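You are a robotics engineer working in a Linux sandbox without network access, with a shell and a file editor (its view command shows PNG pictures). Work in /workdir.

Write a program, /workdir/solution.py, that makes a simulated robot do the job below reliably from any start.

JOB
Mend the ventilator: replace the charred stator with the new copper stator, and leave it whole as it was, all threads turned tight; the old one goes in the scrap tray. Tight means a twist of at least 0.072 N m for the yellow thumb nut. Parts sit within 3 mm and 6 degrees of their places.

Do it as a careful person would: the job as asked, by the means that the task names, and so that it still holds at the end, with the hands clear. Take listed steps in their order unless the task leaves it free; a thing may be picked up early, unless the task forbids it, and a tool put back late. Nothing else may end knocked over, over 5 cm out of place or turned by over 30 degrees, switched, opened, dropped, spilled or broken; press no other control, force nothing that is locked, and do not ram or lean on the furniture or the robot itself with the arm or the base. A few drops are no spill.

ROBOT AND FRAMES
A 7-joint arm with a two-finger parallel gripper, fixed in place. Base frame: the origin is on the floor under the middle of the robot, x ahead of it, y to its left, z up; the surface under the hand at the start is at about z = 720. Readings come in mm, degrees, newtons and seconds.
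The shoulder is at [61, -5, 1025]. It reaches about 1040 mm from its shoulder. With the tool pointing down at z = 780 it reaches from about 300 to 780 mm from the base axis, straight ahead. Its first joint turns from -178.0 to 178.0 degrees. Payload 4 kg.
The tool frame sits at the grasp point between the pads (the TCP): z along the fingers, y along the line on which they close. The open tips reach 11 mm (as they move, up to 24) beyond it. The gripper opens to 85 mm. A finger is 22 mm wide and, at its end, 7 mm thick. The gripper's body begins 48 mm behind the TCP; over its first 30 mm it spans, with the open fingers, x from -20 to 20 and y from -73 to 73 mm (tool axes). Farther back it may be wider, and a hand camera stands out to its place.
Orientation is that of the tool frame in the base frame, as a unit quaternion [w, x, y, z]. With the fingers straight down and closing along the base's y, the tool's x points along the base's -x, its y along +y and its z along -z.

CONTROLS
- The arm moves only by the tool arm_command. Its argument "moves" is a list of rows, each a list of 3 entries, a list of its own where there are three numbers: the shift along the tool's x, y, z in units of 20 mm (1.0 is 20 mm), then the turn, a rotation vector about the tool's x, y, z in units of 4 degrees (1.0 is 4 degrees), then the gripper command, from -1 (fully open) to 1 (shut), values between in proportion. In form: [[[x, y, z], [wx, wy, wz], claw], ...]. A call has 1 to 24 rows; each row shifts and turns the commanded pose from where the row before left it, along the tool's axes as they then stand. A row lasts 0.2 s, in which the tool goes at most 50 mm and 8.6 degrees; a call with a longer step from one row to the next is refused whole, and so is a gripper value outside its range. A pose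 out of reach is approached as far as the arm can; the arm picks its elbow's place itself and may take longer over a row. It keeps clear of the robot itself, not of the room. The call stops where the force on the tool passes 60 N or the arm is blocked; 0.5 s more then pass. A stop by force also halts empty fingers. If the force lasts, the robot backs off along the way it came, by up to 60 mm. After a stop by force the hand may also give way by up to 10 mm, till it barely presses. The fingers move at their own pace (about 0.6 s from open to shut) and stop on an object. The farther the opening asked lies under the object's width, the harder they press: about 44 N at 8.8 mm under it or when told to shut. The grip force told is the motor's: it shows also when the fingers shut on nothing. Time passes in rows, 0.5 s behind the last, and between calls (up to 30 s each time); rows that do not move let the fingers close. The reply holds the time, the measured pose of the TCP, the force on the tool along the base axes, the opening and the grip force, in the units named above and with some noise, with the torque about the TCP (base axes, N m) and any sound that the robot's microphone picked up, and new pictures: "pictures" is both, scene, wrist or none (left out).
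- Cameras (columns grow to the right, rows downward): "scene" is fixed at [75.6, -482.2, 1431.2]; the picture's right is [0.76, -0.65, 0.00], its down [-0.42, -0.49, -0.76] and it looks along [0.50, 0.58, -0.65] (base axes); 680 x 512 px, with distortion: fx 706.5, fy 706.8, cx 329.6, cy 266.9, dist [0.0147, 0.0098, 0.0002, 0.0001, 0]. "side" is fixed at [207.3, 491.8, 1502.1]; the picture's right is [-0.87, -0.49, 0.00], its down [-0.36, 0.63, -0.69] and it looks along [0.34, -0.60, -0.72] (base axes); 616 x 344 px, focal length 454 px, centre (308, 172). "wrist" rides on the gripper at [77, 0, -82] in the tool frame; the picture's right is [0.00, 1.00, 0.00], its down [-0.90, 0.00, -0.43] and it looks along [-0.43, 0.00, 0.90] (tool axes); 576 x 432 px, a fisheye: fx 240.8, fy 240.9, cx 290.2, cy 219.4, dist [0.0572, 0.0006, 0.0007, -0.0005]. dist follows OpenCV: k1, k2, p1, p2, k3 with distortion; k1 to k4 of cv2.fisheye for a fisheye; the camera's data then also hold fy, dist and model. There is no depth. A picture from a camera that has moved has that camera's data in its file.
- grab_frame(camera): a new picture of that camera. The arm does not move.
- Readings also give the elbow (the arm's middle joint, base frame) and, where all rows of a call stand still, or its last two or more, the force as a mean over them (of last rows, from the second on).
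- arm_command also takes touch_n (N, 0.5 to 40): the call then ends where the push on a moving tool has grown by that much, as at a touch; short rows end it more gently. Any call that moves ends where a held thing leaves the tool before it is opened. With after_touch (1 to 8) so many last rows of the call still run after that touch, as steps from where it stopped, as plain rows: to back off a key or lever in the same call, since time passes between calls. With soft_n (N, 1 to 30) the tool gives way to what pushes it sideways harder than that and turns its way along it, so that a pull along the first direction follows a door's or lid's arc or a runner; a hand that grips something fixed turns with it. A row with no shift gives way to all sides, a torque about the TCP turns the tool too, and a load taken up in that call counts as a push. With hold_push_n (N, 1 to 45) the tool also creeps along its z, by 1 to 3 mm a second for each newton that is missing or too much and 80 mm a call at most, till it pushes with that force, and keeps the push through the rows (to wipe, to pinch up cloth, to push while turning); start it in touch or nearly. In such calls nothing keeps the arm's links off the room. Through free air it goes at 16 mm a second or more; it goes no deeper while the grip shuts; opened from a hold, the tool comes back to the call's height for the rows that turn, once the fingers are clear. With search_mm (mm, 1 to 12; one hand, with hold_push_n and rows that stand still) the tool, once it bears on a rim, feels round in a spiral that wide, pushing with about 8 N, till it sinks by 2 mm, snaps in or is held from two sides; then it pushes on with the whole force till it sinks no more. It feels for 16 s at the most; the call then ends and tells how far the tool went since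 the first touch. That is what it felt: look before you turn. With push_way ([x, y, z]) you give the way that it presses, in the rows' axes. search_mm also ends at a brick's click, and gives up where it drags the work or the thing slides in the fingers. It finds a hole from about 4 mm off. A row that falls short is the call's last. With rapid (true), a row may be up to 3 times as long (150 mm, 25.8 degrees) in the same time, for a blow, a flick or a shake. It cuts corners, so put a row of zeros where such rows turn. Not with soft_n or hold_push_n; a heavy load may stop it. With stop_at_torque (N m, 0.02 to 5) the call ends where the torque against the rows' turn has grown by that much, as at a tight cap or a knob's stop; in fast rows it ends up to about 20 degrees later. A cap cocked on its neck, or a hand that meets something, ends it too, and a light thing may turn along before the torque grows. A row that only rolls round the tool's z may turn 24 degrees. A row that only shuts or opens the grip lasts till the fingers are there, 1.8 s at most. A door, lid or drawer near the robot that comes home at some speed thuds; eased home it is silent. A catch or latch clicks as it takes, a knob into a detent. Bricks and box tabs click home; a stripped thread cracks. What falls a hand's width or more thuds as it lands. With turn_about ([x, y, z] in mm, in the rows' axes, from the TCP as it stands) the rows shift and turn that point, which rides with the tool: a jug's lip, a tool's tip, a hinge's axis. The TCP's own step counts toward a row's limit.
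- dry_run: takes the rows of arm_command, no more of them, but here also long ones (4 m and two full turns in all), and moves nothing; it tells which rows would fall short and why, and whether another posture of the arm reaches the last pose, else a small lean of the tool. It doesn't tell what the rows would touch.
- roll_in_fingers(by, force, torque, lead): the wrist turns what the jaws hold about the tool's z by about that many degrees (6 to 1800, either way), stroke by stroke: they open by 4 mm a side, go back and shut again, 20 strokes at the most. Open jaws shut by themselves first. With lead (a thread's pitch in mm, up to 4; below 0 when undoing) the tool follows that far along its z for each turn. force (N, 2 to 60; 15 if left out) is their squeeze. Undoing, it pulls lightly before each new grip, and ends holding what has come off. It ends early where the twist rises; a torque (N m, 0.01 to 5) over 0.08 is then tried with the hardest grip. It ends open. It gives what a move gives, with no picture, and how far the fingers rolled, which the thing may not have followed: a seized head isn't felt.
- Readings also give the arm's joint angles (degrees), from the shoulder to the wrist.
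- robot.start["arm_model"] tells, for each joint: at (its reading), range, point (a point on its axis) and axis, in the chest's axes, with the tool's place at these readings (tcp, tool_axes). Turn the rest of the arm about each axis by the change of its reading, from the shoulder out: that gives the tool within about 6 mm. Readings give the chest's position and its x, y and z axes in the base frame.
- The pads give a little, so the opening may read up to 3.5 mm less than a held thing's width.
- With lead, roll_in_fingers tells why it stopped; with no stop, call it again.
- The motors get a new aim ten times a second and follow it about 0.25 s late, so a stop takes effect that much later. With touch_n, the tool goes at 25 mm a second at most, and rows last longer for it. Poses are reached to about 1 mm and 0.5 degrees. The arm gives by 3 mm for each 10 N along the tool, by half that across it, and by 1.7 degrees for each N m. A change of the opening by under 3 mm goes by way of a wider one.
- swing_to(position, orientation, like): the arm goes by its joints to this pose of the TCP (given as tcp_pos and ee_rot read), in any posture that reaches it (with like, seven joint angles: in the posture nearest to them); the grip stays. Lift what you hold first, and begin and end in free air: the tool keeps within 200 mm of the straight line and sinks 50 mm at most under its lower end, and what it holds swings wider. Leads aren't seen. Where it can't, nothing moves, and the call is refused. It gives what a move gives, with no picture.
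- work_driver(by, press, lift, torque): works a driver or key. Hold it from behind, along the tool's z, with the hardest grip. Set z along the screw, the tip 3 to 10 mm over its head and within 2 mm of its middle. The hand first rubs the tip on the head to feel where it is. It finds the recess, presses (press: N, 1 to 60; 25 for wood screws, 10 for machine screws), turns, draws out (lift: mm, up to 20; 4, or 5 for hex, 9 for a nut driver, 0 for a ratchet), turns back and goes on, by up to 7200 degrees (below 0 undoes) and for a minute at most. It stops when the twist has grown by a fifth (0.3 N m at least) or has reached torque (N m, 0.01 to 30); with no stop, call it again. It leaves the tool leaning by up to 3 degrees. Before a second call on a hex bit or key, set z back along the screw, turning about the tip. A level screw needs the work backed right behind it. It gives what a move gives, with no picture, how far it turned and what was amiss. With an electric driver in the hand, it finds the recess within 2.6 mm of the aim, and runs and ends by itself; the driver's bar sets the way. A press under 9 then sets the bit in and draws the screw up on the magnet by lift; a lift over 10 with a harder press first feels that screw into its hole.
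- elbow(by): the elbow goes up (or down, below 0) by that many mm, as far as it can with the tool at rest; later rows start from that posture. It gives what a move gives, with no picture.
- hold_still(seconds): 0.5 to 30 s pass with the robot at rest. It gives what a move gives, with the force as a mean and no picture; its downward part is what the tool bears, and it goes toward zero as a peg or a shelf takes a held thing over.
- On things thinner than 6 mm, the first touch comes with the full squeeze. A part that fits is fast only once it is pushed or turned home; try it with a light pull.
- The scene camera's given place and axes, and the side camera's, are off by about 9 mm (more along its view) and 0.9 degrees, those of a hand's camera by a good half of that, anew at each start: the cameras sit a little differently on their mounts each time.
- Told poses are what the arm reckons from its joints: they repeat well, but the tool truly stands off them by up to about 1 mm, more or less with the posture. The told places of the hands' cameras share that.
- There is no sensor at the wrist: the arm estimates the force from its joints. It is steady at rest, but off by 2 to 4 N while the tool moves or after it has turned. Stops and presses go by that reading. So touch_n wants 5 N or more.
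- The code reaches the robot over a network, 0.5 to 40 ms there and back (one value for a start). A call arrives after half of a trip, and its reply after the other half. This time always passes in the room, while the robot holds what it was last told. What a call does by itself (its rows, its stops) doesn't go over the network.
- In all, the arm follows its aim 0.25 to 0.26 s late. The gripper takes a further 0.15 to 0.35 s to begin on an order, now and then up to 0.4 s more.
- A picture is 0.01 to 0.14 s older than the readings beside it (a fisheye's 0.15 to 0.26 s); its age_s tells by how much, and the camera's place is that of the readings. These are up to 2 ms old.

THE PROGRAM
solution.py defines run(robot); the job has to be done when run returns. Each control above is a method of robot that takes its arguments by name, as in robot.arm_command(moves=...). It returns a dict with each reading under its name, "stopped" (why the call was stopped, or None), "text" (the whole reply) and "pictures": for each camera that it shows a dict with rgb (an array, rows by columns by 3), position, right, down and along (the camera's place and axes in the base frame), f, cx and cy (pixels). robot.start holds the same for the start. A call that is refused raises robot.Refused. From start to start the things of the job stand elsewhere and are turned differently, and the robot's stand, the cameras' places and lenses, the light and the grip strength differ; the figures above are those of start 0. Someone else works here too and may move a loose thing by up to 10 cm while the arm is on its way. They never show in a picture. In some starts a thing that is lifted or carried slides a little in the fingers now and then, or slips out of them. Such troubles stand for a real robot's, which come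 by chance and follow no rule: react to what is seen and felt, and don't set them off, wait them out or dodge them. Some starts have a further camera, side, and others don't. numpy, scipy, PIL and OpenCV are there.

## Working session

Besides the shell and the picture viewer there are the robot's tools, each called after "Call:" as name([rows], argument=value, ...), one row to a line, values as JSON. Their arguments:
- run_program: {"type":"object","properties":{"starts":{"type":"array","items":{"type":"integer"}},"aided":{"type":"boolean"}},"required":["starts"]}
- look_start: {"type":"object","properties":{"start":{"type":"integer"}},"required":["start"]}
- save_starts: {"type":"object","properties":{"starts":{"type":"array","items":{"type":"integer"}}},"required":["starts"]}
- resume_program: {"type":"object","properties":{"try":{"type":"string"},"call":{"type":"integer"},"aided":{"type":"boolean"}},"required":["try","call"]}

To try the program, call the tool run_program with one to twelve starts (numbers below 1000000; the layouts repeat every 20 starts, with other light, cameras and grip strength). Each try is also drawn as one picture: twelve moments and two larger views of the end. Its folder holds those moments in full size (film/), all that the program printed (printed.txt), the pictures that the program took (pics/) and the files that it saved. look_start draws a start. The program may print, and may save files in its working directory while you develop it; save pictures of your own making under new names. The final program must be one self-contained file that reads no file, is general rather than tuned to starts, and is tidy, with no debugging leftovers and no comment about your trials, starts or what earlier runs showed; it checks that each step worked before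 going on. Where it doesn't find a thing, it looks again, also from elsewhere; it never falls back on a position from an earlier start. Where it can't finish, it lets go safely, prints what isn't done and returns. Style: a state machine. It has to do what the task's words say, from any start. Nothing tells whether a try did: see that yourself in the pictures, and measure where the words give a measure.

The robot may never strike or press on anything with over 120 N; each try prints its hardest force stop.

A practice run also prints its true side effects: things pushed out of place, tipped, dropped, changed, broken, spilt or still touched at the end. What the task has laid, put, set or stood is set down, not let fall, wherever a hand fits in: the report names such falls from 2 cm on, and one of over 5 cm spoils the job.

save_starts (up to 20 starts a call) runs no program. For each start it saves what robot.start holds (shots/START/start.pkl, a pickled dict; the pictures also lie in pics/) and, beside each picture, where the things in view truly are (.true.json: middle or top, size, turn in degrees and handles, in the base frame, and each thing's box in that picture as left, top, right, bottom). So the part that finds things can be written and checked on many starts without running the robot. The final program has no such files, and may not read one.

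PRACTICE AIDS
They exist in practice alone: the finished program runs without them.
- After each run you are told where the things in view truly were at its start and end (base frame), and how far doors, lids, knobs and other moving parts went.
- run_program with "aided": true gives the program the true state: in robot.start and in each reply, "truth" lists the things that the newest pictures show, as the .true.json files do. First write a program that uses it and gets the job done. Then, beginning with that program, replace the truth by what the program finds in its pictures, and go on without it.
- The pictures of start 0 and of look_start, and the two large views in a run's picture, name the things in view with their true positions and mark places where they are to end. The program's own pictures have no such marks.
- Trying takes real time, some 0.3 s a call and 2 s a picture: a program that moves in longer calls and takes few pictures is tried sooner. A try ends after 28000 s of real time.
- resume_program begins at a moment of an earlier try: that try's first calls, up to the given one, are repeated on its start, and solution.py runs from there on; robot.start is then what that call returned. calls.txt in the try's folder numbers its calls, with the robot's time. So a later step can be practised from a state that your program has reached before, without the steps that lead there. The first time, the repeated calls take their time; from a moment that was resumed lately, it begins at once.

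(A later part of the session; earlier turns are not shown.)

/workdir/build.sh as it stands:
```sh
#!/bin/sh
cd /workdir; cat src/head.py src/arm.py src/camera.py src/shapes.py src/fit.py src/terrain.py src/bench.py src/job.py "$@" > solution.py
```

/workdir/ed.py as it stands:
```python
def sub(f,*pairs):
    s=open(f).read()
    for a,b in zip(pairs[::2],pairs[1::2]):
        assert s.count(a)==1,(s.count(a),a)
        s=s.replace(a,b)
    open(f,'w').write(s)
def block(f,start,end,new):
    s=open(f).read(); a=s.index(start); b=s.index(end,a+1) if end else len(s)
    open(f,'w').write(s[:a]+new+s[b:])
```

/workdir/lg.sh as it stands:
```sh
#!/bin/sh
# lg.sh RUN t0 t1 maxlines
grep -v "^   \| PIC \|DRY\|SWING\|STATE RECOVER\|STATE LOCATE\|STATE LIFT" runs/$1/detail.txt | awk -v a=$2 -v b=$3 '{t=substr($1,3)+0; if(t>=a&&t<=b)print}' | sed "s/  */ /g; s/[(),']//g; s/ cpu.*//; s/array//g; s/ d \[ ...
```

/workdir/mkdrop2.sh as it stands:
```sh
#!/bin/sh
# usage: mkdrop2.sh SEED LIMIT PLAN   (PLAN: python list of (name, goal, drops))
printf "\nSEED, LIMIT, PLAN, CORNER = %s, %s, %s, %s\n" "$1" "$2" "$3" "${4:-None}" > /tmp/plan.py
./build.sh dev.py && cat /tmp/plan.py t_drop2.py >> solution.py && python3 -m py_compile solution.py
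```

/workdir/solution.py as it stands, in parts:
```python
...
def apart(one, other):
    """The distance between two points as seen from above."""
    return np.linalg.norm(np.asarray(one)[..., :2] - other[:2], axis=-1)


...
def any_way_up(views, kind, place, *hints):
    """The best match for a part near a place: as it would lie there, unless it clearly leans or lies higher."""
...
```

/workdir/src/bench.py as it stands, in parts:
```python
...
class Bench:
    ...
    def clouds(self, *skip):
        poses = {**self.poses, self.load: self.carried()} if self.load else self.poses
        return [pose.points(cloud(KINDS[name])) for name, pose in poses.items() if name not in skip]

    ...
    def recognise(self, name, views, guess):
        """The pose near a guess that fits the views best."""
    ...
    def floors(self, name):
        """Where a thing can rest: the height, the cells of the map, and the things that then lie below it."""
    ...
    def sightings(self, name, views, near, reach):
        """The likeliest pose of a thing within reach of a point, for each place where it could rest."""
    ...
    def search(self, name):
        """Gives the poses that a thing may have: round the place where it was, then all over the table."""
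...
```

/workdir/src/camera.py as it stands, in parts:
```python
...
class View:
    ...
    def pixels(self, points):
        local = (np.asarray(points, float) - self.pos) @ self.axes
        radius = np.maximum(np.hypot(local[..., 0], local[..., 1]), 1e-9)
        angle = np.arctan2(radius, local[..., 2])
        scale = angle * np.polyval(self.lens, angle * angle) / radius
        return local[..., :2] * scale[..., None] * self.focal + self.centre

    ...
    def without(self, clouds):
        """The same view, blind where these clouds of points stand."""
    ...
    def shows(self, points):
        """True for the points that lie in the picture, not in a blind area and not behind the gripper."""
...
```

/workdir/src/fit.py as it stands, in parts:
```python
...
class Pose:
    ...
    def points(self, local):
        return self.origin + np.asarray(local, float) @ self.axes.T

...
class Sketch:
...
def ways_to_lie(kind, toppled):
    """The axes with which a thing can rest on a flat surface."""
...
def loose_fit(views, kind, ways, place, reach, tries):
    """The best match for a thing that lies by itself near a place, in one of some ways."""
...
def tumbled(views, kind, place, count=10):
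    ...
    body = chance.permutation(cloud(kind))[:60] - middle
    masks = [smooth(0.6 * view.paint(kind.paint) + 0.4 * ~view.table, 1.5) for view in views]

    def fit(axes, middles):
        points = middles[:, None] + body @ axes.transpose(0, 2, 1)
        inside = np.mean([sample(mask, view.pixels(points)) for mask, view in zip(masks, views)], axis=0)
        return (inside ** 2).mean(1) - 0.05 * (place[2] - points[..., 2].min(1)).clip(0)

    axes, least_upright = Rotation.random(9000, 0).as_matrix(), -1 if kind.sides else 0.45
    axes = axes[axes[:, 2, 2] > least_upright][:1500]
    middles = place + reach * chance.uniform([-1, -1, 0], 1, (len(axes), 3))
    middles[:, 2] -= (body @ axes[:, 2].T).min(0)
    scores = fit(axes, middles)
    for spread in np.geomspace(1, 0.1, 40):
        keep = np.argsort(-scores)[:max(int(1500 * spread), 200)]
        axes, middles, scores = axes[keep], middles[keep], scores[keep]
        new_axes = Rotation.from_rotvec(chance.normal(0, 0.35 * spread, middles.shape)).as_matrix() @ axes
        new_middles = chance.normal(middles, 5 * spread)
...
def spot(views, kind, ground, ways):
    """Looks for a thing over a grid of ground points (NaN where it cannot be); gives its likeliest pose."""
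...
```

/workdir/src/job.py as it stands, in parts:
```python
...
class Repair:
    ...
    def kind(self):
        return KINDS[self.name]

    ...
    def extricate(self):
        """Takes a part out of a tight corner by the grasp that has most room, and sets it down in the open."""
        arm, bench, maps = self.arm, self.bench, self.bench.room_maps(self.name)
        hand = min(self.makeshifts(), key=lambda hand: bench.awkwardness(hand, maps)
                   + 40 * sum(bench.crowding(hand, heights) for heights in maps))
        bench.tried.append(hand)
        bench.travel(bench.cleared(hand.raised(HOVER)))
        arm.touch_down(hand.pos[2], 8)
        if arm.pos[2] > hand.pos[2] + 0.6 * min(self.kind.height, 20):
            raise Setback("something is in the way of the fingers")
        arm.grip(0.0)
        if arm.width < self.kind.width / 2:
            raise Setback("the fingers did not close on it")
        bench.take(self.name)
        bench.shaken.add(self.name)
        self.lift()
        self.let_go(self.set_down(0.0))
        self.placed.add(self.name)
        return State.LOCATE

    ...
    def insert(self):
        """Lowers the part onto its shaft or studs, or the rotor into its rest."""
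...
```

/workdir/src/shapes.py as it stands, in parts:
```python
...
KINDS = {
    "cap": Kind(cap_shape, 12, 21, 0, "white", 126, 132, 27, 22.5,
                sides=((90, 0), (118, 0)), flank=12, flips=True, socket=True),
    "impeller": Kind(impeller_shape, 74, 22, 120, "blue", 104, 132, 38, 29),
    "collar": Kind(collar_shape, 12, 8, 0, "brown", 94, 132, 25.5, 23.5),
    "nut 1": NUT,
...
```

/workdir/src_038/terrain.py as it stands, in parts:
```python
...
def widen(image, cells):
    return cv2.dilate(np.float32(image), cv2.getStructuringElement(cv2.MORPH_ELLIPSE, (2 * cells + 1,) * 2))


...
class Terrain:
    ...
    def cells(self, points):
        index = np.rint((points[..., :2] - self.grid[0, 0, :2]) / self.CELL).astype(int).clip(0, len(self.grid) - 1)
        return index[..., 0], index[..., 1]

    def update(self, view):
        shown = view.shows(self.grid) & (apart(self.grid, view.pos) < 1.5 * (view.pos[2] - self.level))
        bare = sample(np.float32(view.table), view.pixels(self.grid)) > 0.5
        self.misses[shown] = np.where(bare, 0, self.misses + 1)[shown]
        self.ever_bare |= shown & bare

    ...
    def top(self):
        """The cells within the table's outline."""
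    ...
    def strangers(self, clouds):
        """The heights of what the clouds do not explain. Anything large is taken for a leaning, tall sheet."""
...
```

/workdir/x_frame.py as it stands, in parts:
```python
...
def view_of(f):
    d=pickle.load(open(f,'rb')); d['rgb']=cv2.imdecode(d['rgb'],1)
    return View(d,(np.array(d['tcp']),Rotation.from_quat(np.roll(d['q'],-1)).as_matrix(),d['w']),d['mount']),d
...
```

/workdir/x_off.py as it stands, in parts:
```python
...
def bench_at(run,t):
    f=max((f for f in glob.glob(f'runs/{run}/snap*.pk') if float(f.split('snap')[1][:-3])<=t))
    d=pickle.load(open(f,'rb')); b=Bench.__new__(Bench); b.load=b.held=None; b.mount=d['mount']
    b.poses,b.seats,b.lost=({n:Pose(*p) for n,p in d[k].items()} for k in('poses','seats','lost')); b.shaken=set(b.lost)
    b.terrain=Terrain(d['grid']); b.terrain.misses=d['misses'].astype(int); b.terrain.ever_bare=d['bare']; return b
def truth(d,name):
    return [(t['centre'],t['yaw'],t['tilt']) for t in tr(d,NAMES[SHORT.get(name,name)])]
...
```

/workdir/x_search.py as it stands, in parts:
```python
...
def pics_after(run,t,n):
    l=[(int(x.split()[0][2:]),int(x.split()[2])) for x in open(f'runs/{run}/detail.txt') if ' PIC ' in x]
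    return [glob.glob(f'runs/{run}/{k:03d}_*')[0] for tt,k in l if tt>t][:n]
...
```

Call:
run_program(starts=[440,444,446,449,452,456], aided=true)

```text
start 440: the program ran to its end; ended at 963 s after 422 calls; force stops 0; side effects: none; picture: runs/044_start440/film.png
truly, at the start (base frame, mm): copper stator middle [581.0, 241.0, 739.0], turned -89.0 degrees; small rotor middle [500.0, 15.0, 799.0], turned -90.0 degrees; bearing bridge middle [500.0, 15.0, 801.0], turned -90.0 degrees; brown oil collar middle [500.0, 15.0, 818.0], turned -90.0 degrees; blue impeller middle [500.0, 4.0, 835.0], turned -90.0 degrees; yellow thumb nut middle [477.0, 38.0, 799.0], turned -90.0 degrees; white nose cap middle [500.0, 15.0, 857.0], turned -90.0 degrees; charred stator middle [500.0, 15.0, 777.0], turned -90.0 degrees; scrap top [640.0, -215.0, 724.0], turned -90.0 degrees; rotor rest middle [620.0, 145.0, 731.0], turned -90.0 degrees
truly, at the end (base frame, mm): copper stator middle [581.0, 241.0, 739.0], turned -89.0 degrees; small rotor middle [500.0, 15.0, 799.0], turned -86.0 degrees; bearing bridge middle [500.0, 15.0, 801.0], turned -90.0 degrees; brown oil collar middle [500.0, 163.0, 724.0], turned -68.0 degrees; blue impeller middle [446.0, -203.0, 731.0], turned -116.0 degrees; yellow thumb nut middle [551.0, -116.0, 727.0], turned 10.0 degrees; yellow thumb nut middle [640.0, -5.0, 727.0], turned 110.0 degrees; white nose cap middle [621.0, -75.0, 730.0], turned 90.0 degrees; charred stator middle [500.0, 15.0, 777.0], turned -90.0 degrees; scrap top [640.0, -215.0, 724.0], turned -90.0 degrees; scrap tray middle [640.0, -215.0, 734.0], turned -90.0 degrees; rotor rest middle [620.0, 145.0, 731.0], turned -90.0 degrees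; ventilator leaflet middle [814.0, 15.0, 853.0], turned -90.0 degrees

start 444: the program ran to its end; ended at 862 s after 366 calls; force stops 0; side effects: none; picture: runs/044_start444/film.png
truly, at the start (base frame, mm): copper stator middle [559.0, 292.0, 739.0], turned 173.0 degrees; small rotor middle [450.0, 65.0, 799.0], turned -90.0 degrees; bearing bridge middle [450.0, 65.0, 801.0], turned -90.0 degrees; blue impeller middle [450.0, 54.0, 835.0], turned -90.0 degrees; white nose cap middle [450.0, 65.0, 857.0], turned -90.0 degrees; charred stator middle [450.0, 65.0, 777.0], turned -90.0 degrees; scrap top [590.0, -165.0, 724.0], turned -90.0 degrees; scrap tray middle [590.0, -165.0, 734.0], turned -90.0 degrees; ventilator leaflet middle [764.0, 65.0, 853.0], turned -90.0 degrees; rotor rest middle [570.0, 195.0, 731.0], turned -90.0 degrees
truly, at the end (base frame, mm): copper stator middle [559.0, 292.0, 739.0], turned 173.0 degrees; small rotor middle [450.0, 65.0, 799.0], turned -89.0 degrees; bearing bridge middle [450.0, 65.0, 801.0], turned -90.0 degrees; brown oil collar middle [571.0, -26.0, 724.0], turned 54.0 degrees; blue impeller middle [405.0, 265.0, 731.0], turned -66.0 degrees; yellow thumb nut middle [510.0, -55.0, 727.0], turned -74.0 degrees; yellow thumb nut middle [389.0, -64.0, 727.0], turned 166.0 degrees; white nose cap middle [451.0, -85.0, 730.0], turned -46.0 degrees; charred stator middle [450.0, 65.0, 777.0], turned -90.0 degrees; scrap top [590.0, -165.0, 724.0], turned -90.0 degrees; scrap tray middle [590.0, -165.0, 734.0], turned -90.0 degrees; rotor rest middle [570.0, 195.0, 731.0], turned -90.0 degrees; ventilator leaflet middle [764.0, 65.0, 853.0], turned -90.0 degrees

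start 446: the program ran to its end; ended at 508 s after 197 calls; force stops 0; side effects: none; picture: runs/044_start446/film.png
truly, at the start (base frame, mm): copper stator middle [714.0, 184.0, 739.0], turned -114.0 degrees; small rotor middle [450.0, -85.0, 799.0], turned -90.0 degrees; bearing bridge middle [450.0, -85.0, 801.0], turned -90.0 degrees; brown oil collar middle [450.0, -85.0, 818.0], turned -90.0 degrees; blue impeller middle [450.0, -96.0, 835.0], turned -90.0 degrees; yellow thumb nut middle [427.0, -62.0, 799.0], turned -90.0 degrees; white nose cap middle [450.0, -85.0, 857.0], turned -90.0 degrees; charred stator middle [450.0, -85.0, 777.0], turned -90.0 degrees; scrap top [590.0, -315.0, 724.0], turned -90.0 degrees; scrap tray middle [590.0, -315.0, 734.0], turned -90.0 degrees
truly, at the end (base frame, mm): copper stator middle [714.0, 184.0, 739.0], turned -114.0 degrees; small rotor middle [450.0, -85.0, 799.0], turned -90.0 degrees; bearing bridge middle [450.0, -85.0, 801.0], turned -90.0 degrees; brown oil collar middle [480.0, -52.0, 753.0], turned 109.0 degrees; blue impeller middle [426.0, 115.0, 731.0], turned -56.0 degrees; yellow thumb nut middle [473.0, -108.0, 799.0], turned -90.0 degrees; yellow thumb nut middle [427.0, -62.0, 799.0], turned -90.0 degrees; white nose cap middle [567.0, -175.0, 730.0], turned -131.0 degrees; charred stator middle [450.0, -85.0, 777.0], turned -90.0 degrees; scrap top [590.0, -315.0, 724.0], turned -90.0 degrees; rotor rest middle [570.0, 45.0, 731.0], turned -90.0 degrees; ventilator leaflet middle [764.0, -85.0, 853.0], turned -90.0 degrees; scrap tray middle [590.0, -315.0, 734.0], turned -90.0 degrees
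t=508 RESULT collar table FAILED the collar is nowhere to be seen 6 263s

start 449: the program ran to its end; ended at 417 s after 109 calls; force stops 0; side effects: none; picture: runs/044_start449/film.png
truly, at the start (base frame, mm): copper stator middle [490.0, 121.0, 739.0], turned 109.0 degrees; small rotor middle [450.0, -35.0, 799.0], turned -90.0 degrees; bearing bridge middle [450.0, -35.0, 801.0], turned -90.0 degrees; brown oil collar middle [450.0, -35.0, 818.0], turned -90.0 degrees; blue impeller middle [450.0, -46.0, 835.0], turned -90.0 degrees; yellow thumb nut middle [473.0, -58.0, 799.0], turned -90.0 degrees; yellow thumb nut middle [427.0, -12.0, 799.0], turned -90.0 degrees; white nose cap middle [450.0, -35.0, 857.0], turned -90.0 degrees; charred stator middle [450.0, -35.0, 777.0], turned -90.0 degrees; scrap top [590.0, -265.0, 724.0], turned -90.0 degrees
truly, at the end (base frame, mm): copper stator middle [490.0, 121.0, 739.0], turned 109.0 degrees; small rotor middle [450.0, -35.0, 799.0], turned -81.0 degrees; bearing bridge middle [450.0, -35.0, 801.0], turned -90.0 degrees; brown oil collar middle [450.0, -35.0, 818.0], turned -90.0 degrees; blue impeller middle [394.0, -253.0, 731.0], turned -124.0 degrees; yellow thumb nut middle [473.0, -58.0, 799.0], turned -90.0 degrees; yellow thumb nut middle [427.0, -12.0, 799.0], turned -90.0 degrees; white nose cap middle [655.0, -9.0, 731.0], turned 2.0 degrees; charred stator middle [450.0, -35.0, 777.0], turned -90.0 degrees; scrap top [590.0, -265.0, 724.0], turned -90.0 degrees; scrap tray middle [590.0, -265.0, 734.0], turned -90.0 degrees; ventilator leaflet middle [764.0, -35.0, 853.0], turned -90.0 degrees; rotor rest middle [570.0, 95.0, 731.0], turned -90.0 degrees
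t=417 RESULT cap table TIMEOUT the cap is nowhere to be seen 4

start 452: the program ran to its end; ended at 1010 s after 417 calls; force stops 0; side effects: none; picture: runs/044_start452/film.png
truly, at the start (base frame, mm): copper stator middle [615.0, 188.0, 739.0], turned -12.0 degrees; small rotor middle [550.0, -85.0, 799.0], turned -90.0 degrees; bearing bridge middle [550.0, -85.0, 801.0], turned -90.0 degrees; brown oil collar middle [550.0, -85.0, 818.0], turned -90.0 degrees; blue impeller middle [550.0, -96.0, 835.0], turned -90.0 degrees; yellow thumb nut middle [527.0, -62.0, 799.0], turned -90.0 degrees; white nose cap middle [550.0, -85.0, 857.0], turned -90.0 degrees; charred stator middle [550.0, -85.0, 777.0], turned -90.0 degrees; scrap top [690.0, -315.0, 724.0], turned -90.0 degrees; scrap tray middle [690.0, -315.0, 734.0], turned -90.0 degrees
truly, at the end (base frame, mm): copper stator middle [615.0, 188.0, 739.0], turned -12.0 degrees; small rotor middle [550.0, -85.0, 799.0], turned -89.0 degrees; bearing bridge middle [490.0, -316.0, 733.0], turned -103.0 degrees; brown oil collar middle [480.0, -216.0, 724.0], turned -88.0 degrees; blue impeller middle [494.0, 96.0, 731.0], turned -60.0 degrees; yellow thumb nut middle [590.0, 45.0, 727.0], turned -62.0 degrees; yellow thumb nut middle [646.0, -124.0, 727.0], turned 34.0 degrees; white nose cap middle [551.0, -236.0, 730.0], turned -11.0 degrees; charred stator middle [550.0, -85.0, 777.0], turned -90.0 degrees; scrap top [690.0, -315.0, 724.0], turned -90.0 degrees; scrap tray middle [690.0, -315.0, 734.0], turned -90.0 degrees; rotor rest middle [670.0, 45.0, 731.0], turned -90.0 degrees

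start 456: the program ran to its end; ended at 533 s after 213 calls; force stops 0; side effects: none; picture: runs/044_start456/film.png
truly, at the start (base frame, mm): copper stator middle [449.0, 347.0, 739.0], turned 175.0 degrees; small rotor middle [500.0, 115.0, 799.0], turned -90.0 degrees; bearing bridge middle [500.0, 115.0, 801.0], turned -90.0 degrees; brown oil collar middle [500.0, 115.0, 818.0], turned -90.0 degrees; blue impeller middle [500.0, 104.0, 835.0], turned -90.0 degrees; white nose cap middle [500.0, 115.0, 857.0], turned -90.0 degrees; charred stator middle [500.0, 115.0, 777.0], turned -90.0 degrees; scrap top [640.0, -115.0, 724.0], turned -90.0 degrees
truly, at the end (base frame, mm): copper stator middle [449.0, 347.0, 739.0], turned 175.0 degrees; small rotor middle [500.0, 115.0, 799.0], turned -93.0 degrees; bearing bridge middle [500.0, 115.0, 801.0], turned -90.0 degrees; brown oil collar middle [492.0, 164.0, 753.0], turned 83.0 degrees; blue impeller middle [422.0, -144.0, 731.0], turned -125.0 degrees; yellow thumb nut middle [523.0, 92.0, 799.0], turned -90.0 degrees; yellow thumb nut middle [477.0, 138.0, 799.0], turned -90.0 degrees; white nose cap middle [499.0, -38.0, 730.0], turned -166.0 degrees; charred stator middle [500.0, 115.0, 777.0], turned -90.0 degrees; scrap top [640.0, -115.0, 724.0], turned -90.0 degrees; rotor rest middle [620.0, 245.0, 731.0], turned -90.0 degrees; ventilator leaflet middle [784.0, 202.0, 853.0], turned -96.0 degrees; scrap tray middle [640.0, -115.0, 734.0], turned -90.0 degrees
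t=533 RESULT collar table FAILED the collar is nowhere to be seen 6 266s
```

```bash
cd /workdir; for s in 440 444 446 449 452 456; do echo == $s; grep -h "RESULT\|DROPPED\|EXTRICATE" runs/044_start$s/detail.txt | sed "s/  */ /g; s/[(),']//g; s/array//g; s/\.[0-9]//g" | cut -c1-110; done; ./lg.sh 044_start446 250 400 10;  ./lg.sh 044_start449 70 420 14
```

```text
== 440
t=77 DROPPED cap table [-45 -32 148] [[-44 -31 32] 0]
t=194 STATE EXTRICATE [cap table] 5
t=203 SETBACK EXTRICATE [cap table] something is in the way of the fingers at [-49 -33 127]
t=247 STATE EXTRICATE [cap table] 7
t=254 SETBACK EXTRICATE [cap table] something is in the way of the fingers at [-47. -37 126]
t=360 RESULT cap table ok 10 360s
t=384 DROPPED collar table [ -1 -53 109] [[ 3 -51 26] 0]
t=477 STATE EXTRICATE [collar table] 5
t=530 RESULT collar table ok 5 165s
t=704 DROPPED nut 1 table [ 12 -44 121] [[ 22 -23 79] 0 [ 12 -48 29] 0]
t=784 RESULT nut 1 table ok 3 254s
== 444
t=74 DROPPED cap table [ 58 -18. 140] [[128 -0 11] 90]
t=232 RESULT cap table ok 3 232s
t=274 DROPPED collar table [-52 -16 110] [[-68 -15 4] 0]
t=383 STATE EXTRICATE [collar table] 5
t=450 RESULT collar table ok 5 194s
t=630 DROPPED nut 1 table [ 17 41 116. ] [[ 22 -23 79] 0 [-35 125 7] 0]
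t=700 RESULT nut 1 table ok 3 251s
== 446
t=68 DROPPED cap table [-46 5 153] [[-44 9 125] 12]
t=221 RESULT cap table ok 3 221s
t=263 DROPPED collar table [ 44. 28 112] [[30 33 33] 90]
t=508 RESULT collar table FAILED the collar is nowhere to be seen 6 263s
== 449
t=66 DROPPED cap table [ 59 -37 125] [[204 26.  11] 90]
t=417 RESULT cap table TIMEOUT the cap is nowhere to be seen 4
== 452
t=67 DROPPED cap table [-43 24 151. ] [[-41 29 121] 13]
t=216 RESULT cap table ok 3 216s
t=258 DROPPED collar table [-16 -54 108] [[-13 -53 26] 0]
t=329 RESULT collar table ok 3 90s
t=503 DROPPED nut 1 table [ 22 40 115] [[ 23 -22 79] 0 [25 43 29] 0]
t=569 RESULT nut 1 table ok 3 240s
t=756 DROPPED bridge table [ 57 8. 127] [[137 -87 11] 90]
t=1010 RESULT bridge table ok 4 275s
== 456
t=73 DROPPED cap table [-49 -31 150. ] [[-150 12 11] 90]
t=244 RESULT cap table ok 3 244s
t=288 DROPPED collar table [ -8 44 112] [[-7 48 33] 90]
t=533 RESULT collar table FAILED the collar is nowhere to be seen 6 266s
t=263 DROPPED collar table [ 44. 28.6 112.1] [[30.3 33.5 33.6] 90]
t=277 SEE collar spindle 0.20 [449.7 -85.5 807.2] yaw 29.8 tilt 0 TRUE tilt 90 c [480.0 -52.0 753.0]
t=302 SEE collar spindle 0.19 [449.7 -85.5 807. ] yaw 29.8 tilt 0 TRUE tilt 90 c [480.0 -52.0 753.0]
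t=319 SEE collar spindle 0.19 [449.7 -85.5 806.9] yaw 29.8 tilt 0 TRUE tilt 90 c [480.0 -52.0 753.0]
t=319 SPOT collar 0.19 [ 0. 0. 87.5] yaw 30 tilt 0 TRUE tilt 90 c [480.0 -52.0 753.0]
t=329 SEE collar spindle 0.00 [449.7 -85.5 804.8] yaw 29.8 tilt 0 TRUE tilt 90 c [480.0 -52.0 753.0]
t=329 SEE collar spindle 0.04 [449.7 -85.5 826.3] yaw 29.8 tilt 0 TRUE tilt 90 c [480.0 -52.0 753.0]
t=329 SETBACK LOCATE [collar table] the collar is nowhere to be seen at [ 0.2 -0.6 158.3]
t=343 SEE impeller free 0.62 [421.8 125.7 719.4] yaw 62.0 tilt 0 ERR [ 0.5 -0.4 -0.6] 0.0
t=343 STATE PICK [impeller table] 1

t=82 SEE cap spindle 0.00 [450.5 -35. 835.5] yaw 29.9 tilt 0 TRUE tilt 90 c [655.0 -9.0 731.0]
t=124 SEE cap spindle 0.00 [450.5 -35. 835.6] yaw 29.9 tilt 0 TRUE tilt 90 c [655.0 -9.0 731.0]
t=124 SPOT cap 0.22 [ 32.4 -8.6 129.4] yaw -8 tilt 118 TRUE tilt 90 c [655.0 -9.0 731.0]
t=170 INSPECT cap False 0.11 [452.2 -35.8 844.3] yaw -73 tilt 42 TRUE tilt 90 c [655.0 -9.0 731.0]
t=170 SEE cap spindle 0.00 [450.5 -35. 835.6] yaw 29.9 tilt 0 TRUE tilt 90 c [655.0 -9.0 731.0]
t=217 SEE cap spindle 0.00 [450.5 -35. 835.6] yaw 29.9 tilt 0 TRUE tilt 90 c [655.0 -9.0 731.0]
t=217 SPOT cap 0.15 [-203.4 306.1 16.4] yaw 92 tilt 118 TRUE tilt 90 c [655.0 -9.0 731.0]
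t=267 INSPECT cap False -0.08 [250.2 277.6 730. ] yaw 0 tilt 0 TRUE tilt 90 c [655.0 -9.0 731.0]
t=267 SEE cap spindle 0.00 [450.5 -35. 835.6] yaw 29.9 tilt 0 TRUE tilt 90 c [655.0 -9.0 731.0]
t=267 SPOT cap 0.16 [-185.1 341.8 9.5] yaw -87 tilt 62 TRUE tilt 90 c [655.0 -9.0 731.0]
t=319 INSPECT cap False -0.08 [250. 305.8 730. ] yaw 0 tilt 0 TRUE tilt 90 c [655.0 -9.0 731.0]
t=319 SETBACK LOCATE [cap table] the cap is nowhere to be seen at [-185.3 311.5 83.5]
t=348 SEE impeller spindle 0.51 [450.5 -35. 822.2] yaw 31.7 tilt 0 ERR [ 0.9 0.3 -0.3] -0.3
t=348 STATE PICK [impeller table] 1
```

```bash
cd /workdir && cat > /tmp/e.py <<'E'
import sys; sys.path.insert(0,'/workdir')
from ed import *
sub('src/shapes.py','94, 132, 25.5, 23.5),','94, 132, 25.5, 23.5, sides=((90, 0),), flank=4),')
sub('src/fit.py','''    axes, least_upright = Rotation.random(9000, 0).as_matrix(), -1 if kind.sides else 0.45
''','''    axes, least_upright = Rotation.random(9000, 0).as_matrix(), -1 if kind.flips else -0.4 if kind.sides else 0.45
''')
sub('src/job.py','if arm.width < self.kind.width / 2:','if arm.width < min(self.kind.width, self.kind.height) / 2:')
E
python3 /tmp/e.py; ./build.sh; cat > /tmp/x.py <<'E'
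import sys; sys.path.insert(0,'/workdir')
from x_search import *
def one(a):
    cv2.setNumThreads(1)
    run,t,name=a; b=bench_at(run,t+5)
    vd=[view_of(f) for f in pics_after(run,t,6)]; vs=[v for v,d in vd]; kind=KINDS[name]; T=b.terrain
    for v in vs: T.update(v.without(b.clouds()))
    true=[(np.round(np.array(c)-b.centre),tl) for v,d in vd for c,y,tl in truth(d,name)][-1:]
    out=f'{run[-3:]} {t} {name} true {true}'; t0=time.process_time()
    if name=='collar':
        for p in b.sightings(name,vs[:3],b.lost[name].origin,170): out+=f' | {p.score:.2f} {np.round(p.points(kind.height/2*Z)-b.centre)} t{p.tilt:.0f}'
    else:
        tall=T.strangers(b.clouds()); band=T.top()&(widen(tall>45,4)>0)&(widen(tall>45,3)*0==0)&(tall<45)
        g=T.grid.copy(); g[~band,2]=np.nan
        p=spot([v.without(b.clouds()) for v in vs],kind,g,ways_to_lie(kind,True)); out+=f' | {p.score:.2f} {np.round(p.points(kind.height/2*Z)-b.centre)} t{p.tilt:.0f}'
        P=true[0][0]+b.centre; out+=f' tall {tall[T.cells(P)]}'
        near=sorted([v for v in vs if v.shows(P)],key=lambda v:np.linalg.norm(v.pos-P))[:3]
        p=loose_fit(near,kind,ways_to_lie(kind,True),np.r_[P[:2],T.level],14,3); out+=f' | direct {len(near)} {p.score:.2f} {np.round(p.points(kind.height/2*Z)-b.centre)} t{p.tilt:.0f}'
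        ims=[]
        for v,d in vd:
            c=np.int32(v.pixels(P)).clip(40,[535,390]); ims.append(cv2.resize(d['rgb'][c[1]-40:c[1]+40,c[0]-40:c[0]+40],(250,250),interpolation=cv2.INTER_CUBIC))
        cv2.imwrite(f'v/{name}.png',np.hstack(ims)[:,:,::-1])
    return ' '.join((out+f' {time.process_time()-t0:.0f}s').split())
print('\n'.join(mp.Pool(2).map(one,[('044_start446',263,'collar'),('044_start456',288,'collar'),('044_start449',66,'cap'),('042_start421',749,'bridge')],1)))
cv2.imwrite('v/a.png',np.vstack([cv2.imread(f'v/{n}.png') for n in ('cap','bridge')]))
E
timeout 400 python3 /tmp/x.py
```

```text
multiprocessing.pool.RemoteTraceback: 
"""
Traceback (most recent call last):
  File "/tmp/x.py", line 18, in one
    p=loose_fit(near,kind,ways_to_lie(kind,True),np.r_[P[:2],T.level],14,3); out+=f' | direct {len(near)} {p.score:.2f} {np.round(p.points(kind.height/2*Z)-b.centre)} t{p.tilt:.0f}'
  File "lib", line 821, in loose_fit
  File "lib", line 726, in scan
AttributeError: 'float' object has no attribute 'argmax'
"""

The above exception was the direct cause of the following exception:

Traceback (most recent call last):
  File "/tmp/x.py", line 24, in <module>
    print('\n'.join(mp.Pool(2).map(one,[('044_start446',263,'collar'),('044_start456',288,'collar'),('044_start449',66,'cap'),('042_start421',749,'bridge')],1)))
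                    ~~~~~~~~~~~~~~^^^^^^^^^^^^^^^^^^^^^^^^^^^^^^^^^^^^^^^^^^^^^^^^^^^^^^^^^^^^^^^^^^^^^^^^^^^^^^^^^^^^^^^^^^^^^^^^^^^^^^^^^^^^^^^^^^^^^^^^^^^^^
AttributeError: 'float' object has no attribute 'argmax'
```

View /workdir/v/a.png

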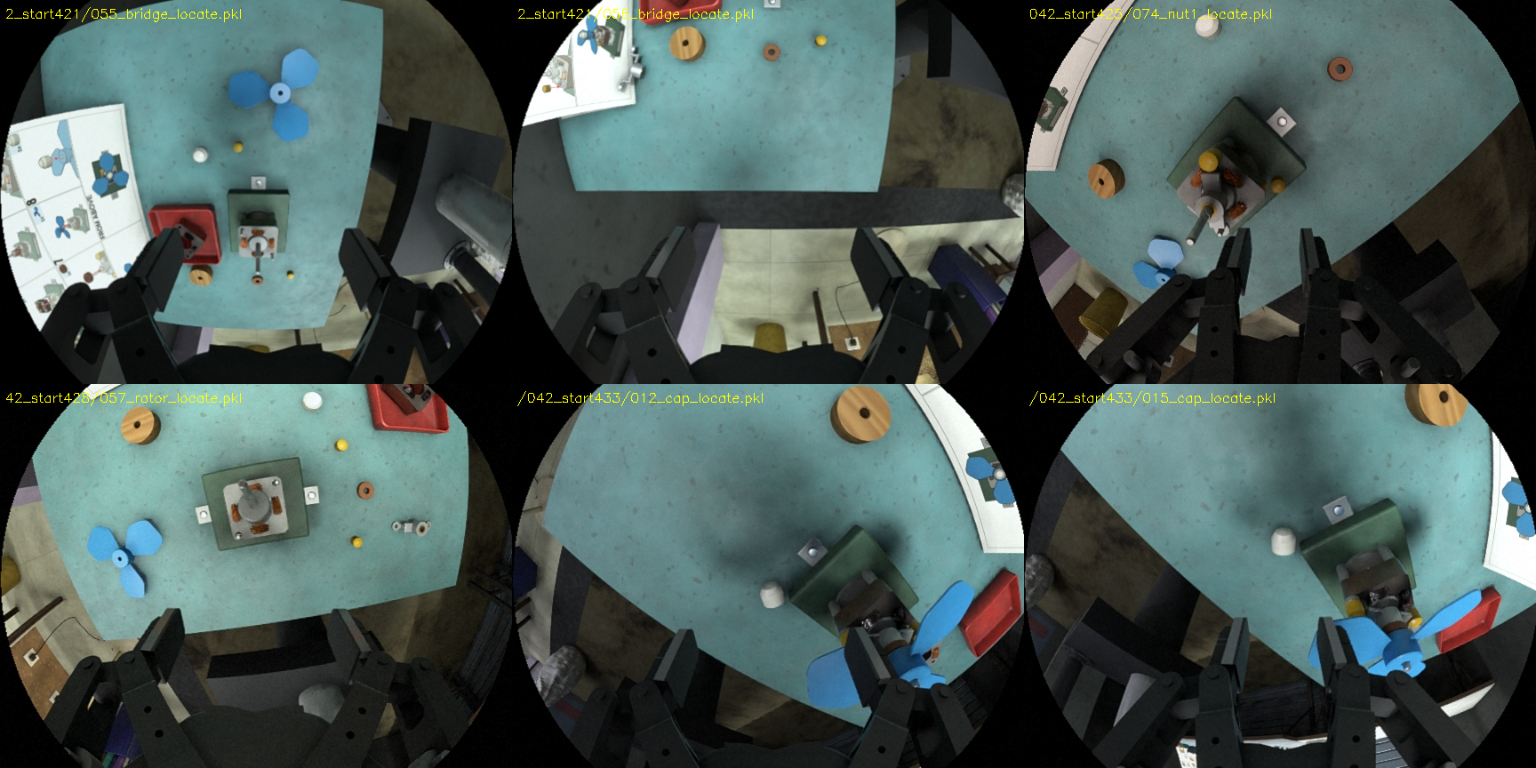

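```bash
cd /workdir && sed -i 's/pics_after(run,t,6)\]/pics_after(run,t,14)]/; s/for v,d in vd:$/for v,d in sorted(vd,key=lambda e:np.linalg.norm(e[0].pos-P)+999*(not e[0].shows(P)))[:6]:/' /tmp/x.py && timeout 400 python3 /tmp/x.py
```

```text
446 263 collar true [(array([30., 33., 34.]), 90)] | 0.20 [ 0. 0. 92.] t0 | 0.00 [-500. -500. -710.] t0 | 0.45 [29. 34. 29.] t90 | 0.14 [37. 34. 80.] t90 | 0.00 [-500. -500. -710.] t0 | 0.00 [-500. -500. -710.] t0 | 0.12 [-1. 0. 91.] t29 18s
456 288 collar true [(array([-8., 49., 34.]), 90)] | 0.17 [ 0. 0. 91.] t0 | 0.00 [-500. -500. -710.] t0 | 0.48 [-7. 56. 29.] t90 | 0.22 [-7. 55. 80.] t90 | 0.00 [-500. -500. -710.] t0 | 0.00 [-500. -500. -710.] t0 | 0.07 [ -4. -9. 134.] t90 16s
449 66 cap true [(array([204., 26., 12.]), 90)] | 0.32 [204. 28. 10.] t0 tall 0.0 | direct 3 0.37 [204. 27. 11.] t90 20s
421 749 bridge true [(array([211., 157., 18.]), 119)] | 0.03 [ 224. -138. 13.] t0 tall 44.0 | direct 3 -0.08 [219. 143. 12.] t90 24s
```

View /workdir/v/a.png

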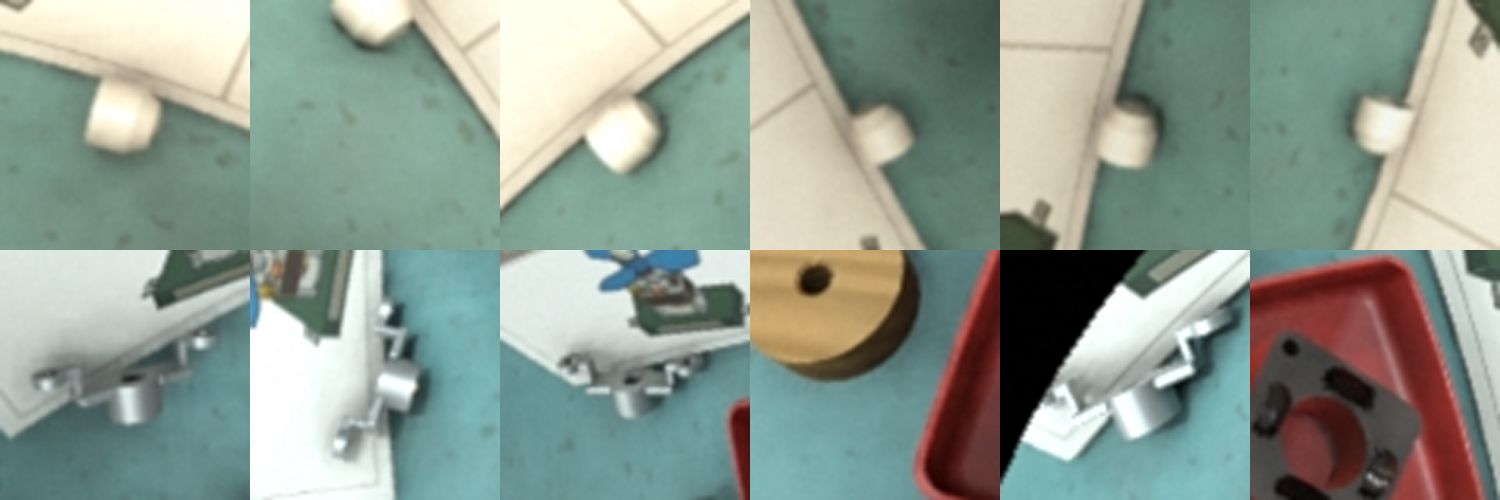

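```bash
cd /workdir && cat > /tmp/e.py <<'E'
import sys; sys.path.insert(0,'/workdir')
from ed import *
block('src/bench.py','    def sightings(self','    def search(self','''    def sightings(self, name, views, near, reach):
        """The likeliest pose of a thing within reach of a point, for each place where it could rest."""
        kind, terrain = KINDS[name], self.terrain

        def best_among(cells, pictures, rise=0.0, below=()):
            ground, others = terrain.grid + rise * Z, self.clouds(*below)
            ground[~(cells & terrain.top() & (apart(ground, near) < reach)), 2] = np.nan
            ways = ways_to_lie(kind, name in self.shaken and "rest" not in below)
            return spot([view.without(others) for view in pictures], kind, ground, ways)

        over_seat = name in self.seats and name in self.lost and apart(self.lost[name].origin, self.centre) < 120
        if over_seat:
            yield self.recognise(name, views, self.seats[name])
        tall = terrain.strangers(self.clouds(self.load)) > 45
        clear = widen(tall, 4) == 0
        confined = [terrain.confined(view, clear & terrain.top()) for view in views]
        for rise, cells, below in self.floors(name):
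            yield best_among(clear & cells, confined, rise, below)
        if name in self.lost:  # it may have rolled against something tall
            yield best_among(~clear & ~tall, views)
        if over_seat and np.isfinite(reach):  # it may have caught on the tip of its shaft or stud
            yield any_way_up(views, kind, self.seats[name].origin + (kind.entry - kind.seat - 0.8 * kind.radius) * Z)

''')
E
python3 /tmp/e.py; ./build.sh; awk 'length>120' solution.py; mkdir -p src_045 && cp src/* src_045/ 2>/dev/null; ./mkdrop2.sh 2 300 "[('cap','table',1),('impeller','table',0),('collar','table',1)]" "(44,72)"
```

```text
(no output)
```

Call:
run_program(starts=[446,449,456], aided=true)

```text
start 446: the program ran to its end; ended at 317 s after 138 calls; force stops 0; side effects: none; picture: runs/045_start446/film.png
truly, at the start (base frame, mm): copper stator middle [714.0, 184.0, 739.0], turned -114.0 degrees; small rotor middle [450.0, -85.0, 799.0], turned -90.0 degrees; bearing bridge middle [450.0, -85.0, 801.0], turned -90.0 degrees; brown oil collar middle [450.0, -85.0, 818.0], turned -90.0 degrees; blue impeller middle [450.0, -96.0, 835.0], turned -90.0 degrees; yellow thumb nut middle [427.0, -62.0, 799.0], turned -90.0 degrees; white nose cap middle [450.0, -85.0, 857.0], turned -90.0 degrees; charred stator middle [450.0, -85.0, 777.0], turned -90.0 degrees; scrap top [590.0, -315.0, 724.0], turned -90.0 degrees; scrap tray middle [590.0, -315.0, 734.0], turned -90.0 degrees
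truly, at the end (base frame, mm): copper stator middle [714.0, 184.0, 739.0], turned -114.0 degrees; small rotor middle [450.0, -85.0, 799.0], turned -92.0 degrees; bearing bridge middle [450.0, -85.0, 801.0], turned -90.0 degrees; brown oil collar middle [449.0, -234.0, 724.0], turned -77.0 degrees; blue impeller middle [427.0, 117.0, 731.0], turned -61.0 degrees; yellow thumb nut middle [473.0, -108.0, 799.0], turned -90.0 degrees; yellow thumb nut middle [427.0, -62.0, 799.0], turned -90.0 degrees; white nose cap middle [570.0, -176.0, 730.0], turned -129.0 degrees; charred stator middle [450.0, -85.0, 777.0], turned -90.0 degrees; scrap top [590.0, -315.0, 724.0], turned -90.0 degrees; scrap tray middle [590.0, -315.0, 734.0], turned -90.0 degrees; rotor rest middle [570.0, 45.0, 731.0], turned -90.0 degrees; ventilator leaflet middle [764.0, -85.0, 853.0], turned -90.0 degrees

start 449: the program ran to its end; ended at 318 s after 113 calls; force stops 0; side effects: none; picture: runs/045_start449/film.png
truly, at the start (base frame, mm): copper stator middle [490.0, 121.0, 739.0], turned 109.0 degrees; small rotor middle [450.0, -35.0, 799.0], turned -90.0 degrees; bearing bridge middle [450.0, -35.0, 801.0], turned -90.0 degrees; brown oil collar middle [450.0, -35.0, 818.0], turned -90.0 degrees; blue impeller middle [450.0, -46.0, 835.0], turned -90.0 degrees; yellow thumb nut middle [473.0, -58.0, 799.0], turned -90.0 degrees; yellow thumb nut middle [427.0, -12.0, 799.0], turned -90.0 degrees; white nose cap middle [450.0, -35.0, 857.0], turned -90.0 degrees; charred stator middle [450.0, -35.0, 777.0], turned -90.0 degrees; scrap top [590.0, -265.0, 724.0], turned -90.0 degrees
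truly, at the end (base frame, mm): copper stator middle [490.0, 121.0, 739.0], turned 109.0 degrees; small rotor middle [450.0, -35.0, 799.0], turned -90.0 degrees; bearing bridge middle [450.0, -35.0, 801.0], turned -90.0 degrees; blue impeller middle [450.0, -46.0, 835.0], turned -90.0 degrees; yellow thumb nut middle [427.0, -12.0, 799.0], turned -90.0 degrees; white nose cap middle [375.0, -152.0, 730.0], turned 75.0 degrees; charred stator middle [450.0, -35.0, 777.0], turned -90.0 degrees; scrap top [590.0, -265.0, 724.0], turned -90.0 degrees; scrap tray middle [590.0, -265.0, 734.0], turned -90.0 degrees; rotor rest middle [570.0, 95.0, 731.0], turned -90.0 degrees; ventilator leaflet middle [775.0, -34.0, 853.0], turned -88.0 degrees

start 456: the program ran to its end; ended at 540 s after 218 calls; force stops 0; side effects: none; picture: runs/045_start456/film.png
truly, at the start (base frame, mm): copper stator middle [449.0, 347.0, 739.0], turned 175.0 degrees; small rotor middle [500.0, 115.0, 799.0], turned -90.0 degrees; bearing bridge middle [500.0, 115.0, 801.0], turned -90.0 degrees; brown oil collar middle [500.0, 115.0, 818.0], turned -90.0 degrees; blue impeller middle [500.0, 104.0, 835.0], turned -90.0 degrees; white nose cap middle [500.0, 115.0, 857.0], turned -90.0 degrees; charred stator middle [500.0, 115.0, 777.0], turned -90.0 degrees; scrap top [640.0, -115.0, 724.0], turned -90.0 degrees
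truly, at the end (base frame, mm): copper stator middle [449.0, 347.0, 739.0], turned 175.0 degrees; small rotor middle [500.0, 115.0, 799.0], turned -90.0 degrees; bearing bridge middle [500.0, 115.0, 801.0], turned -90.0 degrees; brown oil collar middle [510.0, 265.0, 724.0], turned -81.0 degrees; blue impeller middle [426.0, -143.0, 731.0], turned -125.0 degrees; yellow thumb nut middle [523.0, 92.0, 799.0], turned -90.0 degrees; yellow thumb nut middle [477.0, 138.0, 799.0], turned -90.0 degrees; white nose cap middle [499.0, -34.0, 730.0], turned -172.0 degrees; charred stator middle [500.0, 115.0, 777.0], turned -90.0 degrees; scrap top [640.0, -115.0, 724.0], turned -90.0 degrees; rotor rest middle [620.0, 245.0, 731.0], turned -90.0 degrees; ventilator leaflet middle [784.0, 202.0, 853.0], turned -96.0 degrees; scrap tray middle [640.0, -115.0, 734.0], turned -90.0 degrees
```

```bash
cd /workdir && grep -h "RESULT\|DROPPED" runs/045_start*/detail.txt | sed "s/  */ /g; s/[(),']//g; s/array//g; s/\.[0-9]//g" | cut -c1-90; ./build.sh && python3 -m py_compile solution.py; awk 'length>120' solution.py | wc -l; grep -n -i "open(\|pickle\|truth\|print(\|start [0-9]" solution.py; wc -l solution.py; md5sum solution.py; cp src/*.py src_045/
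```

```text
t=70 DROPPED cap table [-46 5. 151] [[-44 9 125] 12]
t=199 RESULT cap table ok 3 199s
t=241 DROPPED collar table [ 44. 28 112] [[203 -52 4] 180]
t=317 RESULT collar table ok 3 94s
t=69 DROPPED cap table [ 59 -36 126] [[ 206 -135 11] 118]
t=318 RESULT cap table ok 3 318s
t=73 DROPPED cap table [-50 -30 149] [[-113 -90 11] 90]
t=273 RESULT cap table ok 4 273s
t=320 DROPPED collar table [ -7 45 109] [[-6 41 26] 0]
t=540 RESULT collar table ok 5 242s
0
1215:    def footprint(self, name):
1226:            yield BASE_HEIGHT, self.footprint("base"), ("base",)
1227:            yield STATOR.seat + (-4 if bare else 31), self.footprint("posts"), ("posts", "base", *stators)
1231:                    yield rise, self.footprint(other), self.stack() if other in self.stack() else (other,)
1908:        print("The ventilator is mended, and the charred stator is in the scrap tray.")
1957:        print(f"Not done ({self.trouble}): " + ", ".join(f"{name} to the {goal}" for name, goal in self.steps))
1962 solution.py
53fd760040a71f4e912adb23fb8a65c5  solution.py
```

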